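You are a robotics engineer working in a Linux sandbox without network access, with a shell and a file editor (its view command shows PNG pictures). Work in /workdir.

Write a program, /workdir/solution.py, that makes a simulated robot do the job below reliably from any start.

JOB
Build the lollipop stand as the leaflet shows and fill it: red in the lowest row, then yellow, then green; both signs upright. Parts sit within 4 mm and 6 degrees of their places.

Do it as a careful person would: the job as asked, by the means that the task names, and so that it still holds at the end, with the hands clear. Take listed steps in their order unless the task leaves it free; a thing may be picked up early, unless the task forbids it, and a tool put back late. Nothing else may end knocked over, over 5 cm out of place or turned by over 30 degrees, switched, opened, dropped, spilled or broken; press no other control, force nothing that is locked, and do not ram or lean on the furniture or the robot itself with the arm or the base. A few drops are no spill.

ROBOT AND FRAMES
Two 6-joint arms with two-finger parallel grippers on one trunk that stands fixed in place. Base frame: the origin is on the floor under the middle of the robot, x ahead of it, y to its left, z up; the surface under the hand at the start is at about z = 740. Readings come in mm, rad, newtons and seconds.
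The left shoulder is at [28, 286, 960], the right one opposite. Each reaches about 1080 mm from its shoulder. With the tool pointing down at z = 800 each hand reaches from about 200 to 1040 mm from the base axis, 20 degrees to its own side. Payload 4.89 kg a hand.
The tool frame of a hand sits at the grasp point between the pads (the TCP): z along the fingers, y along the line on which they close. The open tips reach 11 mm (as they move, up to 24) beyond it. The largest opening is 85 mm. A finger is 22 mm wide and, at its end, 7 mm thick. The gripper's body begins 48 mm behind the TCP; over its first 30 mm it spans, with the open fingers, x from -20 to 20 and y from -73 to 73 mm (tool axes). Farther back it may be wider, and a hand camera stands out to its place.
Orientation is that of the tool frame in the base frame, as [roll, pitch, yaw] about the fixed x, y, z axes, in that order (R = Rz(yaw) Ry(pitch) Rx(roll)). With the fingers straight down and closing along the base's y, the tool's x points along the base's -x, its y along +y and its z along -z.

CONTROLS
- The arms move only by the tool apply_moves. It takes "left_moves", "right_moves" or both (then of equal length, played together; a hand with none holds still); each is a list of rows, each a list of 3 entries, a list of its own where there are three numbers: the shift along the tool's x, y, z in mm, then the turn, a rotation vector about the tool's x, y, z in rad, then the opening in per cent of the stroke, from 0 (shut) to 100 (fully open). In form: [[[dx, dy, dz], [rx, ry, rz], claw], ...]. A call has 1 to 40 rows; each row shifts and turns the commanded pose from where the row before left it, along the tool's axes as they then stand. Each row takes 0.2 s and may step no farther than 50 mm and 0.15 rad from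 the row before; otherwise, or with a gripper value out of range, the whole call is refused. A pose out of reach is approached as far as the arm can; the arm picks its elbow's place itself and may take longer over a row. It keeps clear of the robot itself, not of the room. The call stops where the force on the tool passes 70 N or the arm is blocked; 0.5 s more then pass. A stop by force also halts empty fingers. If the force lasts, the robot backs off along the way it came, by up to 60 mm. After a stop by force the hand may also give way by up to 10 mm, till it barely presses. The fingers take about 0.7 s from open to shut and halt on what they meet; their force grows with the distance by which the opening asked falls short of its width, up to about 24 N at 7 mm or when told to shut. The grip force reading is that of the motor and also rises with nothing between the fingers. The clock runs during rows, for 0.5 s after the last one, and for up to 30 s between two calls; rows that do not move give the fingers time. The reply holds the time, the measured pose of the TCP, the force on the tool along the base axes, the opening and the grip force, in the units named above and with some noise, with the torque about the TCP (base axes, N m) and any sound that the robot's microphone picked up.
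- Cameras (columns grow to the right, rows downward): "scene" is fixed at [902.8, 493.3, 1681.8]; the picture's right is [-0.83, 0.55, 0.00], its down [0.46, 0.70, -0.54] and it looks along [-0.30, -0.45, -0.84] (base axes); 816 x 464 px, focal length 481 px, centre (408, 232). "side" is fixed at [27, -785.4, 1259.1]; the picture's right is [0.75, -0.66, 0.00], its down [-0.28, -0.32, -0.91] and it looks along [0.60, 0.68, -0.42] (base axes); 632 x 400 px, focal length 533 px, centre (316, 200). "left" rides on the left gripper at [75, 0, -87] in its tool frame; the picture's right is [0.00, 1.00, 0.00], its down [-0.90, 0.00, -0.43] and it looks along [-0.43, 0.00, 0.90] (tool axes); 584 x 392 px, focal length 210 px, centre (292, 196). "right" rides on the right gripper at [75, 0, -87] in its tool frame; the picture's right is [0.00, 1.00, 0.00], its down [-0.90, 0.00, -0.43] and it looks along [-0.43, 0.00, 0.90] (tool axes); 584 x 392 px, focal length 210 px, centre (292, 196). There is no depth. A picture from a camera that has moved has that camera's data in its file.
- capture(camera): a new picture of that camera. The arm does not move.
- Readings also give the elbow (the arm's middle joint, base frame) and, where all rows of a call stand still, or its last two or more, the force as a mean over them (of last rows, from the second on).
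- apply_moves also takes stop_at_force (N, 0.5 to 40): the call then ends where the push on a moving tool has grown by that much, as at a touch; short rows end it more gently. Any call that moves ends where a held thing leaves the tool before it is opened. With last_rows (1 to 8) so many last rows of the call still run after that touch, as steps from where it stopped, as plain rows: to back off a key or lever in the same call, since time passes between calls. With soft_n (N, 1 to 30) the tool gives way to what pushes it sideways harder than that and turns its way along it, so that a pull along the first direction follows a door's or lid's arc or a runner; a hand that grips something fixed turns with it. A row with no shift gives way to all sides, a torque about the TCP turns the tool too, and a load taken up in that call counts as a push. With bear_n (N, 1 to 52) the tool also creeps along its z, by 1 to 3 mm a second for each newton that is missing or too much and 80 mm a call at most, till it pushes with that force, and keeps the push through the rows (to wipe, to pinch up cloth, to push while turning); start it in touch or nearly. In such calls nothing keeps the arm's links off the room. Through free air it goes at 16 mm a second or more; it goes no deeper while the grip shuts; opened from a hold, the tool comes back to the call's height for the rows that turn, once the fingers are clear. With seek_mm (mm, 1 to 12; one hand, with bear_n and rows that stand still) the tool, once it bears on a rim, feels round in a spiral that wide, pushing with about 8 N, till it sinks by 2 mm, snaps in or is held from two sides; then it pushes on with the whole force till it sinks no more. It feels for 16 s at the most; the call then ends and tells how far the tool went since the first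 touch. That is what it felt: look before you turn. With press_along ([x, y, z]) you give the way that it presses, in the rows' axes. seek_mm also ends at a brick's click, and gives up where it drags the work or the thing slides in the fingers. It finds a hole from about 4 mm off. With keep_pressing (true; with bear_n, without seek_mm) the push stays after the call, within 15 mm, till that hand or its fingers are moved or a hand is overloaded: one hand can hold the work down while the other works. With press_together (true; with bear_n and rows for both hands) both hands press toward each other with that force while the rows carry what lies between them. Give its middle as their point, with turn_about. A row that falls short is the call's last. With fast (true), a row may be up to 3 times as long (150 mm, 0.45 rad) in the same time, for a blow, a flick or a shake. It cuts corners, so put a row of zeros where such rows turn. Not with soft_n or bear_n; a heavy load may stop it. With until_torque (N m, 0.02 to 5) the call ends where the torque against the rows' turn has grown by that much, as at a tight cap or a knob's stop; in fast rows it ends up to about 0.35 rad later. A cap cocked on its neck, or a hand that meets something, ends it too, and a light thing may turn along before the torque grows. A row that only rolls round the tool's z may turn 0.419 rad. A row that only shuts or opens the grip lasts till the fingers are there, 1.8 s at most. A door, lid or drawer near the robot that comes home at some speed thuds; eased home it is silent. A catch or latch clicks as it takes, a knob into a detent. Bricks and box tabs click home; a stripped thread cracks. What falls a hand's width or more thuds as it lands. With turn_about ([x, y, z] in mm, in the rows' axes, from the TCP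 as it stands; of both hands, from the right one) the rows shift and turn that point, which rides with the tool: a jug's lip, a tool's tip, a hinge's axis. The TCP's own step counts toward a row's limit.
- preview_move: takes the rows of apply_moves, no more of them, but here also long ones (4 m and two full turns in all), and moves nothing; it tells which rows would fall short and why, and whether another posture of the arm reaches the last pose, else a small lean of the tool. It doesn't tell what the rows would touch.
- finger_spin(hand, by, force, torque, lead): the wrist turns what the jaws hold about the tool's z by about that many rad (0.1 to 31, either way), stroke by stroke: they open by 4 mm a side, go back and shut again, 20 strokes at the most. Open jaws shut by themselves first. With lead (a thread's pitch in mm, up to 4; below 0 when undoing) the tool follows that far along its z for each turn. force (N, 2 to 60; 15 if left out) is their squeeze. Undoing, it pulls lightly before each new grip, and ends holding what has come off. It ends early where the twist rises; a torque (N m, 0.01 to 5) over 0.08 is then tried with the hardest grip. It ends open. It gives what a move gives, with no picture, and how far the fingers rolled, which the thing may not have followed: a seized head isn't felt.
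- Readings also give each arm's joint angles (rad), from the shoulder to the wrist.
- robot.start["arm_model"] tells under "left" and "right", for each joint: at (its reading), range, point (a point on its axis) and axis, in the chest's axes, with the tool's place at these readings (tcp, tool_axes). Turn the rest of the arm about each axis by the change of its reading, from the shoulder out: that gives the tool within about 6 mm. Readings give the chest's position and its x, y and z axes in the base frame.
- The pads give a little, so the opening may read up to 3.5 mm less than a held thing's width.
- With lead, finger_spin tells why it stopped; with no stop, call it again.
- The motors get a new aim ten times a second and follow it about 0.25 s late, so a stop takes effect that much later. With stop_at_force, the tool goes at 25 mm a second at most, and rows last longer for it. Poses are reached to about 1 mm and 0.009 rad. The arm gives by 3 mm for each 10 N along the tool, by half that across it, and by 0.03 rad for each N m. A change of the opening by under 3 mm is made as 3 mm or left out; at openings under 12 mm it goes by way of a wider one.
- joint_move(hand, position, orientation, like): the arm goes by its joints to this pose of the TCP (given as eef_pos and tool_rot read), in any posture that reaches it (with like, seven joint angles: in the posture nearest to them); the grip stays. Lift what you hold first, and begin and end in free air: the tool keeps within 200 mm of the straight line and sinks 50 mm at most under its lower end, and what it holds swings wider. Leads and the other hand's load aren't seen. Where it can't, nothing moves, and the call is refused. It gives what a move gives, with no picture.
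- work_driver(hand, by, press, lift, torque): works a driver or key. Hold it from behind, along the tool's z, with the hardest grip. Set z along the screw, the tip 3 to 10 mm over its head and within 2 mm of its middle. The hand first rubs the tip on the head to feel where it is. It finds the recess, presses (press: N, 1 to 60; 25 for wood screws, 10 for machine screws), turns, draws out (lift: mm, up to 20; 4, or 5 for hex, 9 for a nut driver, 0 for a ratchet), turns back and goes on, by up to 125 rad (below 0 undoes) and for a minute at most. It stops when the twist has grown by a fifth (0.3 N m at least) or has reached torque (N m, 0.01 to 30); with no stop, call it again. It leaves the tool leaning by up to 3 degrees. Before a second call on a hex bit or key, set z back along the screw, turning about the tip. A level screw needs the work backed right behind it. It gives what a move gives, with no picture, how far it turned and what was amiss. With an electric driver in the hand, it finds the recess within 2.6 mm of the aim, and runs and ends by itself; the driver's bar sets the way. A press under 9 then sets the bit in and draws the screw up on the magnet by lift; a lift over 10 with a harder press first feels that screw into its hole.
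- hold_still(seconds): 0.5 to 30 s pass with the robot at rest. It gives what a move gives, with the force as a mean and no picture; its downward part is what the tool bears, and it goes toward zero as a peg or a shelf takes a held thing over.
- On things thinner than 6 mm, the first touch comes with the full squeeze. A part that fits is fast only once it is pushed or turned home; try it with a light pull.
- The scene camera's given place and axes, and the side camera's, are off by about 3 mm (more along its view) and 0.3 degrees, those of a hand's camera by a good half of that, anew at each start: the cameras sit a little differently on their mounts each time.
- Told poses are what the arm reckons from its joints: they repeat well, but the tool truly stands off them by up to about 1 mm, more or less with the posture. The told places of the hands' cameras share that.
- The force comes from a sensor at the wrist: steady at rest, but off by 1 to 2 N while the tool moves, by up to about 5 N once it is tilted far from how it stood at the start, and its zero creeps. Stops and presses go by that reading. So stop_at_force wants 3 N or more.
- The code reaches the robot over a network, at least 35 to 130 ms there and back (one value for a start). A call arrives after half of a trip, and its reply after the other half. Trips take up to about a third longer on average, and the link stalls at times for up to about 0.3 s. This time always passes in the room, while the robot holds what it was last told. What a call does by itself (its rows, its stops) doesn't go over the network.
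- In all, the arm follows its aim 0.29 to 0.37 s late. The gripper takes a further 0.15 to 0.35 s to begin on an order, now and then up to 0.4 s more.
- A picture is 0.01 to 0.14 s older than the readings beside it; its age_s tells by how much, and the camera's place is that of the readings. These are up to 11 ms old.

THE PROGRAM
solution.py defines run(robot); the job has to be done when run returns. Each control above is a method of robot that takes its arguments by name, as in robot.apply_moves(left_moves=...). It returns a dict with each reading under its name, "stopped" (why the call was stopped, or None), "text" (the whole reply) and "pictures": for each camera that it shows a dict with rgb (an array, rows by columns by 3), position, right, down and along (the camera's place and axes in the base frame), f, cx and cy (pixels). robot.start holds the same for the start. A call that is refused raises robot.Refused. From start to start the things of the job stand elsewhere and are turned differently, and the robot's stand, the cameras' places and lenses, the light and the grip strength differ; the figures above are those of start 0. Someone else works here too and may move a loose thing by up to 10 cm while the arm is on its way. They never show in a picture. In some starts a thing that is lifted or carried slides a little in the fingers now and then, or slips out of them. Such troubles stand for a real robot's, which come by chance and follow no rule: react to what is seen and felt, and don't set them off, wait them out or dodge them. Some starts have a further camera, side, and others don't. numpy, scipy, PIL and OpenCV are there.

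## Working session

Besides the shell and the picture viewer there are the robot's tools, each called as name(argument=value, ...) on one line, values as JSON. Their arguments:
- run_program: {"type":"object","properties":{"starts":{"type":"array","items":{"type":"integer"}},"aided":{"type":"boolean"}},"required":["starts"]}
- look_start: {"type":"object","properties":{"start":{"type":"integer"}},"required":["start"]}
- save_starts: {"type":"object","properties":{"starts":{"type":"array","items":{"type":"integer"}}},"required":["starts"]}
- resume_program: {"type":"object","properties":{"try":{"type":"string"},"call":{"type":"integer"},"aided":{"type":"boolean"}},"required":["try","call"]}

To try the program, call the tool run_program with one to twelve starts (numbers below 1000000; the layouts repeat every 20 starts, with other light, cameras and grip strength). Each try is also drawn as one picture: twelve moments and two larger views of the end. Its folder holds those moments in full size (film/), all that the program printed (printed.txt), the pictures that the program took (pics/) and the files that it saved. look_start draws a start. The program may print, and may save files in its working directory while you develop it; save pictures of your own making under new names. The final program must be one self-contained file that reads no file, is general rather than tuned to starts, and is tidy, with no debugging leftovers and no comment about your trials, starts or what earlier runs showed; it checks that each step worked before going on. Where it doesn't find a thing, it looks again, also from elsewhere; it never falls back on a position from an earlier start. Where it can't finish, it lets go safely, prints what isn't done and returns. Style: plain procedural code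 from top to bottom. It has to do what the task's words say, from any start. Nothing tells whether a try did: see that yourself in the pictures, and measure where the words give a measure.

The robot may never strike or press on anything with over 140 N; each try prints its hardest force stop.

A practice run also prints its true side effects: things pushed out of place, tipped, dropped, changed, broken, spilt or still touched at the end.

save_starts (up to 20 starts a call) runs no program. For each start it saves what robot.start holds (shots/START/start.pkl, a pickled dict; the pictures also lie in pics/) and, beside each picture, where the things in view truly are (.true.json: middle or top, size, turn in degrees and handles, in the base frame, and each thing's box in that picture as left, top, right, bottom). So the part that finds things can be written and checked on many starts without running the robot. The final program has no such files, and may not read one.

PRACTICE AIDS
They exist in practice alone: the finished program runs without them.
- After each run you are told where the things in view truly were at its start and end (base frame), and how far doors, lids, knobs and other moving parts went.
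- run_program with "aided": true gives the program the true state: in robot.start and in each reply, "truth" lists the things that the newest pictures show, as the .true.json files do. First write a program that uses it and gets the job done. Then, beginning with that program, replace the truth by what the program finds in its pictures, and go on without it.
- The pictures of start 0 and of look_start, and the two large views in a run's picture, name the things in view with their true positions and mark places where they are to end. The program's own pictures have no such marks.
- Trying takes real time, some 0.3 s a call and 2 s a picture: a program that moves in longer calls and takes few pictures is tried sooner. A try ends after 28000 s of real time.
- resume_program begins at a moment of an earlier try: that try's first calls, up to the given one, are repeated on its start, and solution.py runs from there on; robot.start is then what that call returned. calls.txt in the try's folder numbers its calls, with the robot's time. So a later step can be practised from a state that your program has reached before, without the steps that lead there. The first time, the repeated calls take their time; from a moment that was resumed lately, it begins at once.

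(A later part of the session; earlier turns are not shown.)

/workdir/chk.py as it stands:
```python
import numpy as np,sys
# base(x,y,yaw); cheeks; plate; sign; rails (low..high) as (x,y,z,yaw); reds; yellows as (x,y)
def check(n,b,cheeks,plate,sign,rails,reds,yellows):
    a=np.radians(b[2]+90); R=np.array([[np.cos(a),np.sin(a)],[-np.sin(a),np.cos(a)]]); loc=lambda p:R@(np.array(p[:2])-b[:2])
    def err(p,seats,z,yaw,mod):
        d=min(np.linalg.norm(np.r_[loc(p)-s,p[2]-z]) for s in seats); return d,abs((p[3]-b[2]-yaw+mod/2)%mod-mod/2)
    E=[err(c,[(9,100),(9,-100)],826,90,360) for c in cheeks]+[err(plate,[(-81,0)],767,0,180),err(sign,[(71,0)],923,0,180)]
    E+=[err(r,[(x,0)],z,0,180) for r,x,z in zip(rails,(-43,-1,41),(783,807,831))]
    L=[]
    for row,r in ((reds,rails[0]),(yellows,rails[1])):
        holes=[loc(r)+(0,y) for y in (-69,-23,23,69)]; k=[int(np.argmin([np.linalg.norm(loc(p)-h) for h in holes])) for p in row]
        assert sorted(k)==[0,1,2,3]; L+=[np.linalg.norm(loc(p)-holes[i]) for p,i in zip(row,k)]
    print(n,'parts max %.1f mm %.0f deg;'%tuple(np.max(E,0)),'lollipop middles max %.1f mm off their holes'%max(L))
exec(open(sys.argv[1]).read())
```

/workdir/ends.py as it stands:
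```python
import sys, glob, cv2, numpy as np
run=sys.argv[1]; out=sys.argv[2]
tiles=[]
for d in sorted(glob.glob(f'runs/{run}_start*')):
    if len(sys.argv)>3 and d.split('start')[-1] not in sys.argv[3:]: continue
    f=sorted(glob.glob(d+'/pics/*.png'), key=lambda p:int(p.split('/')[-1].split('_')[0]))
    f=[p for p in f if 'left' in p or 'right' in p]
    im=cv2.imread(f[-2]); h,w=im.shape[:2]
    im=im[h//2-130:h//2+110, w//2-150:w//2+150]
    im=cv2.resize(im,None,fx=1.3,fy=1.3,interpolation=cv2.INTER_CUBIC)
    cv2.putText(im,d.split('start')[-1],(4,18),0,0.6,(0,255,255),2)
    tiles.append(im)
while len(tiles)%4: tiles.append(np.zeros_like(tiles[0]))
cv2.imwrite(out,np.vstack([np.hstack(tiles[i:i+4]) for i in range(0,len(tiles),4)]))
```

```bash
cd /workdir && cmp solution.py runs/075_start240/solution.py && cp solution.py good_075.py; cat > e075.txt <<'EOF'
check(240,(503,-7,-92),[(515,92,826,-2),(509,-108,826,-2)],(422,-5,767,-92),(574,-10,923,-92),[(461,-6,783,-92),(502,-8,807,88),(544,-9,831,-92)],[(463,63),(461,-73),(460,15),(458,-31)],[(504,-31),(504,63),(505,13),(503,-79)])
check(241,(600,35,-90),[(609,135,826,0),(609,-65,826,0)],(519,35,767,-90),(672,36,923,-90),[(557,36,783,-90),(600,35,807,-90),(642,36,831,-90)],[(559,15),(555,57),(558,-33),(556,106)],[(598,-32),(597,13),(597,60),(597,106)])
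check(242,(707,101,-87),[(711,201,826,3),(721,2,826,3)],(626,97,767,-87),(778,105,923,-87),[(664,99,783,93),(706,101,807,93),(748,103,831,93)],[(661,120),(664,79),(665,31),(658,169)],[(707,34),(701,172),(705,76),(702,124)])
check(243,(475,105,-167),[(574,118,826,-77),(379,74,826,-77)],(456,183,767,-167),(490,35,923,13),[(465,146,783,-167),(475,105,807,-167),(484,64,831,-167)],[(489,153),(443,143),(398,133),(532,163)],[(541,122),(408,92),(454,103),(496,112)])
check(244,(750,35,-90),[(759,135,826,0),(760,-65,826,0)],(669,35,767,-90),(821,35,923,-90),[(708,35,783,-90),(750,36,807,-90),(791,35,831,90)],[(706,-32),(708,15),(706,60),(705,104)],[(747,10),(748,106),(752,-31),(747,56)])
check(245,(600,-15,-90),[(609,85,826,0),(609,-115,826,0)],(519,-15,767,-90),(672,-15,923,-90),[(558,-15,783,90),(600,-15,807,-90),(641,-14,831,-90)],[(560,-82),(555,53),(557,8),(556,-36)],[(598,-82),(598,10),(598,-40),(598,56)])
check(246,(650,-115,-90),[(659,-15,826,0),(659,-214,826,0)],(569,-115,767,-90),(721,-114,923,-90),[(607,-115,783,-90),(650,-115,807,-90),(692,-115,831,-90)],[(605,-135),(606,-46),(606,-91),(605,-181)],[(648,-137),(647,-46),(647,-93),(647,-185)])
check(247,(483,-86,155),[(570,-136,826,-115),(388,-52,826,-115)],(516,-12,767,-25),(453,-150,923,155),[(501,-47,783,-25),(483,-85,807,-25),(465,-123,831,155)],[(522,-59),(483,-37),(436,-20),(565,-77)],[(420,-54),(463,-78),(504,-92),(545,-111)])
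check(248,(632,-41,-88),[(639,59,826,2),(645,-141,826,2)],(552,-44,767,-88),(704,-39,923,-88),[(590,-43,783,92),(632,-41,807,-88),(674,-40,831,92)],[(586,27),(587,-22),(590,-109),(589,-64)],[(632,-108),(631,-18),(631,-63),(628,28)])
check(249,(600,85,-90),[(609,185,826,0),(609,-15,826,0)],(519,85,767,-90),(671,85,923,-90),[(558,85,783,90),(599,85,807,90),(641,85,831,90)],[(555,64),(557,155),(556,15),(555,110)],[(601,65),(597,19),(598,155),(597,106)])
EOF
python chk.py e075.txt; python ends.py 075 v/ends.png
python - <<'EOF'
import glob,cv2,numpy as np
T=[]
for s in (243,247):
    f=sorted(glob.glob(f'runs/075_start{s}/pics/*.png'),key=lambda p:int(p.split('/')[-1].split('_')[0]))
    T.append(np.hstack([cv2.imread(p) for p in f[-3:]]))
cv2.imwrite('v/b.png',np.vstack(T))
EOF
```

```text
240 parts max 1.1 mm 0 deg; lollipop middles max 4.0 mm off their holes
241 parts max 1.4 mm 0 deg; lollipop middles max 3.6 mm off their holes
242 parts max 0.5 mm 0 deg; lollipop middles max 3.2 mm off their holes
243 parts max 1.3 mm 0 deg; lollipop middles max 3.5 mm off their holes
244 parts max 1.4 mm 0 deg; lollipop middles max 4.2 mm off their holes
245 parts max 1.0 mm 0 deg; lollipop middles max 3.2 mm off their holes
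246 parts max 1.0 mm 0 deg; lollipop middles max 3.6 mm off their holes
247 parts max 1.4 mm 0 deg; lollipop middles max 3.3 mm off their holes
248 parts max 1.5 mm 0 deg; lollipop middles max 3.8 mm off their holes
249 parts max 1.0 mm 0 deg; lollipop middles max 3.6 mm off their holes
```

View /workdir/v/ends.png

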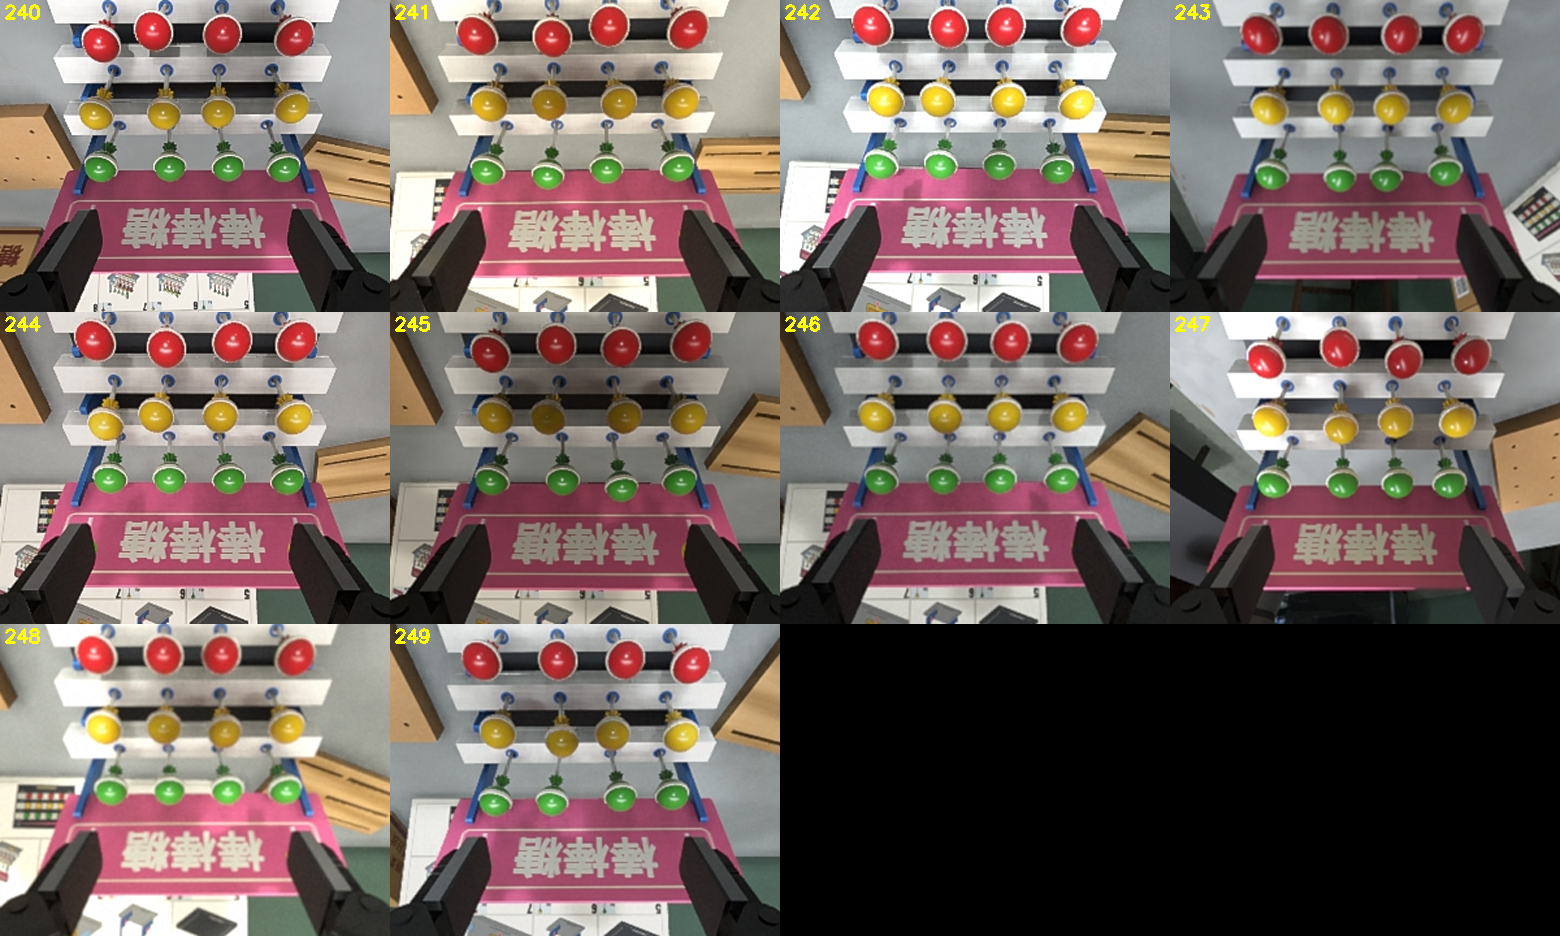

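View /workdir/v/b.png

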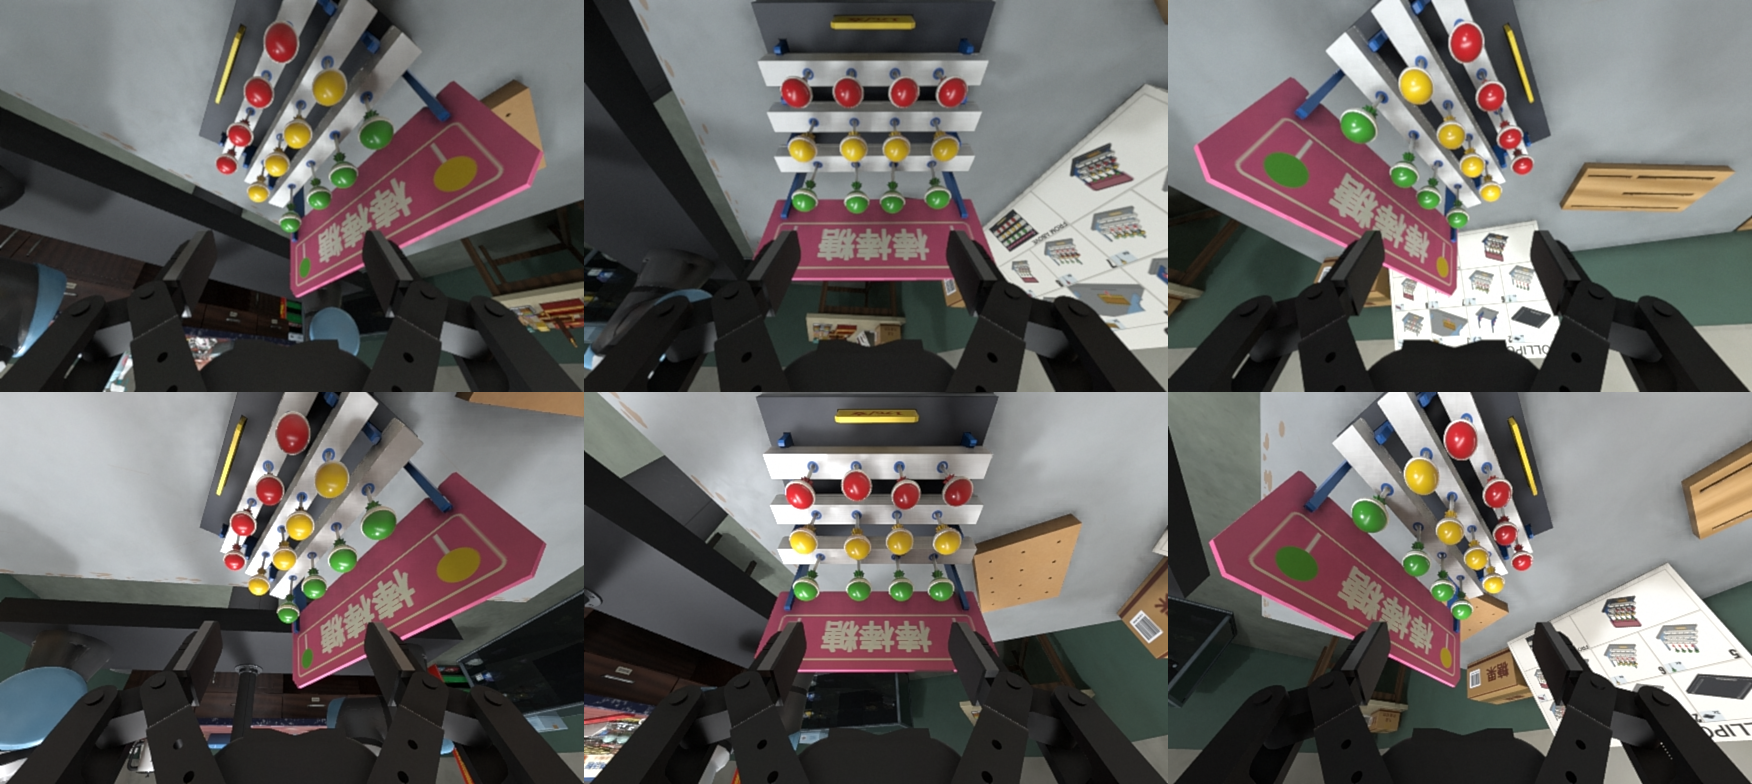

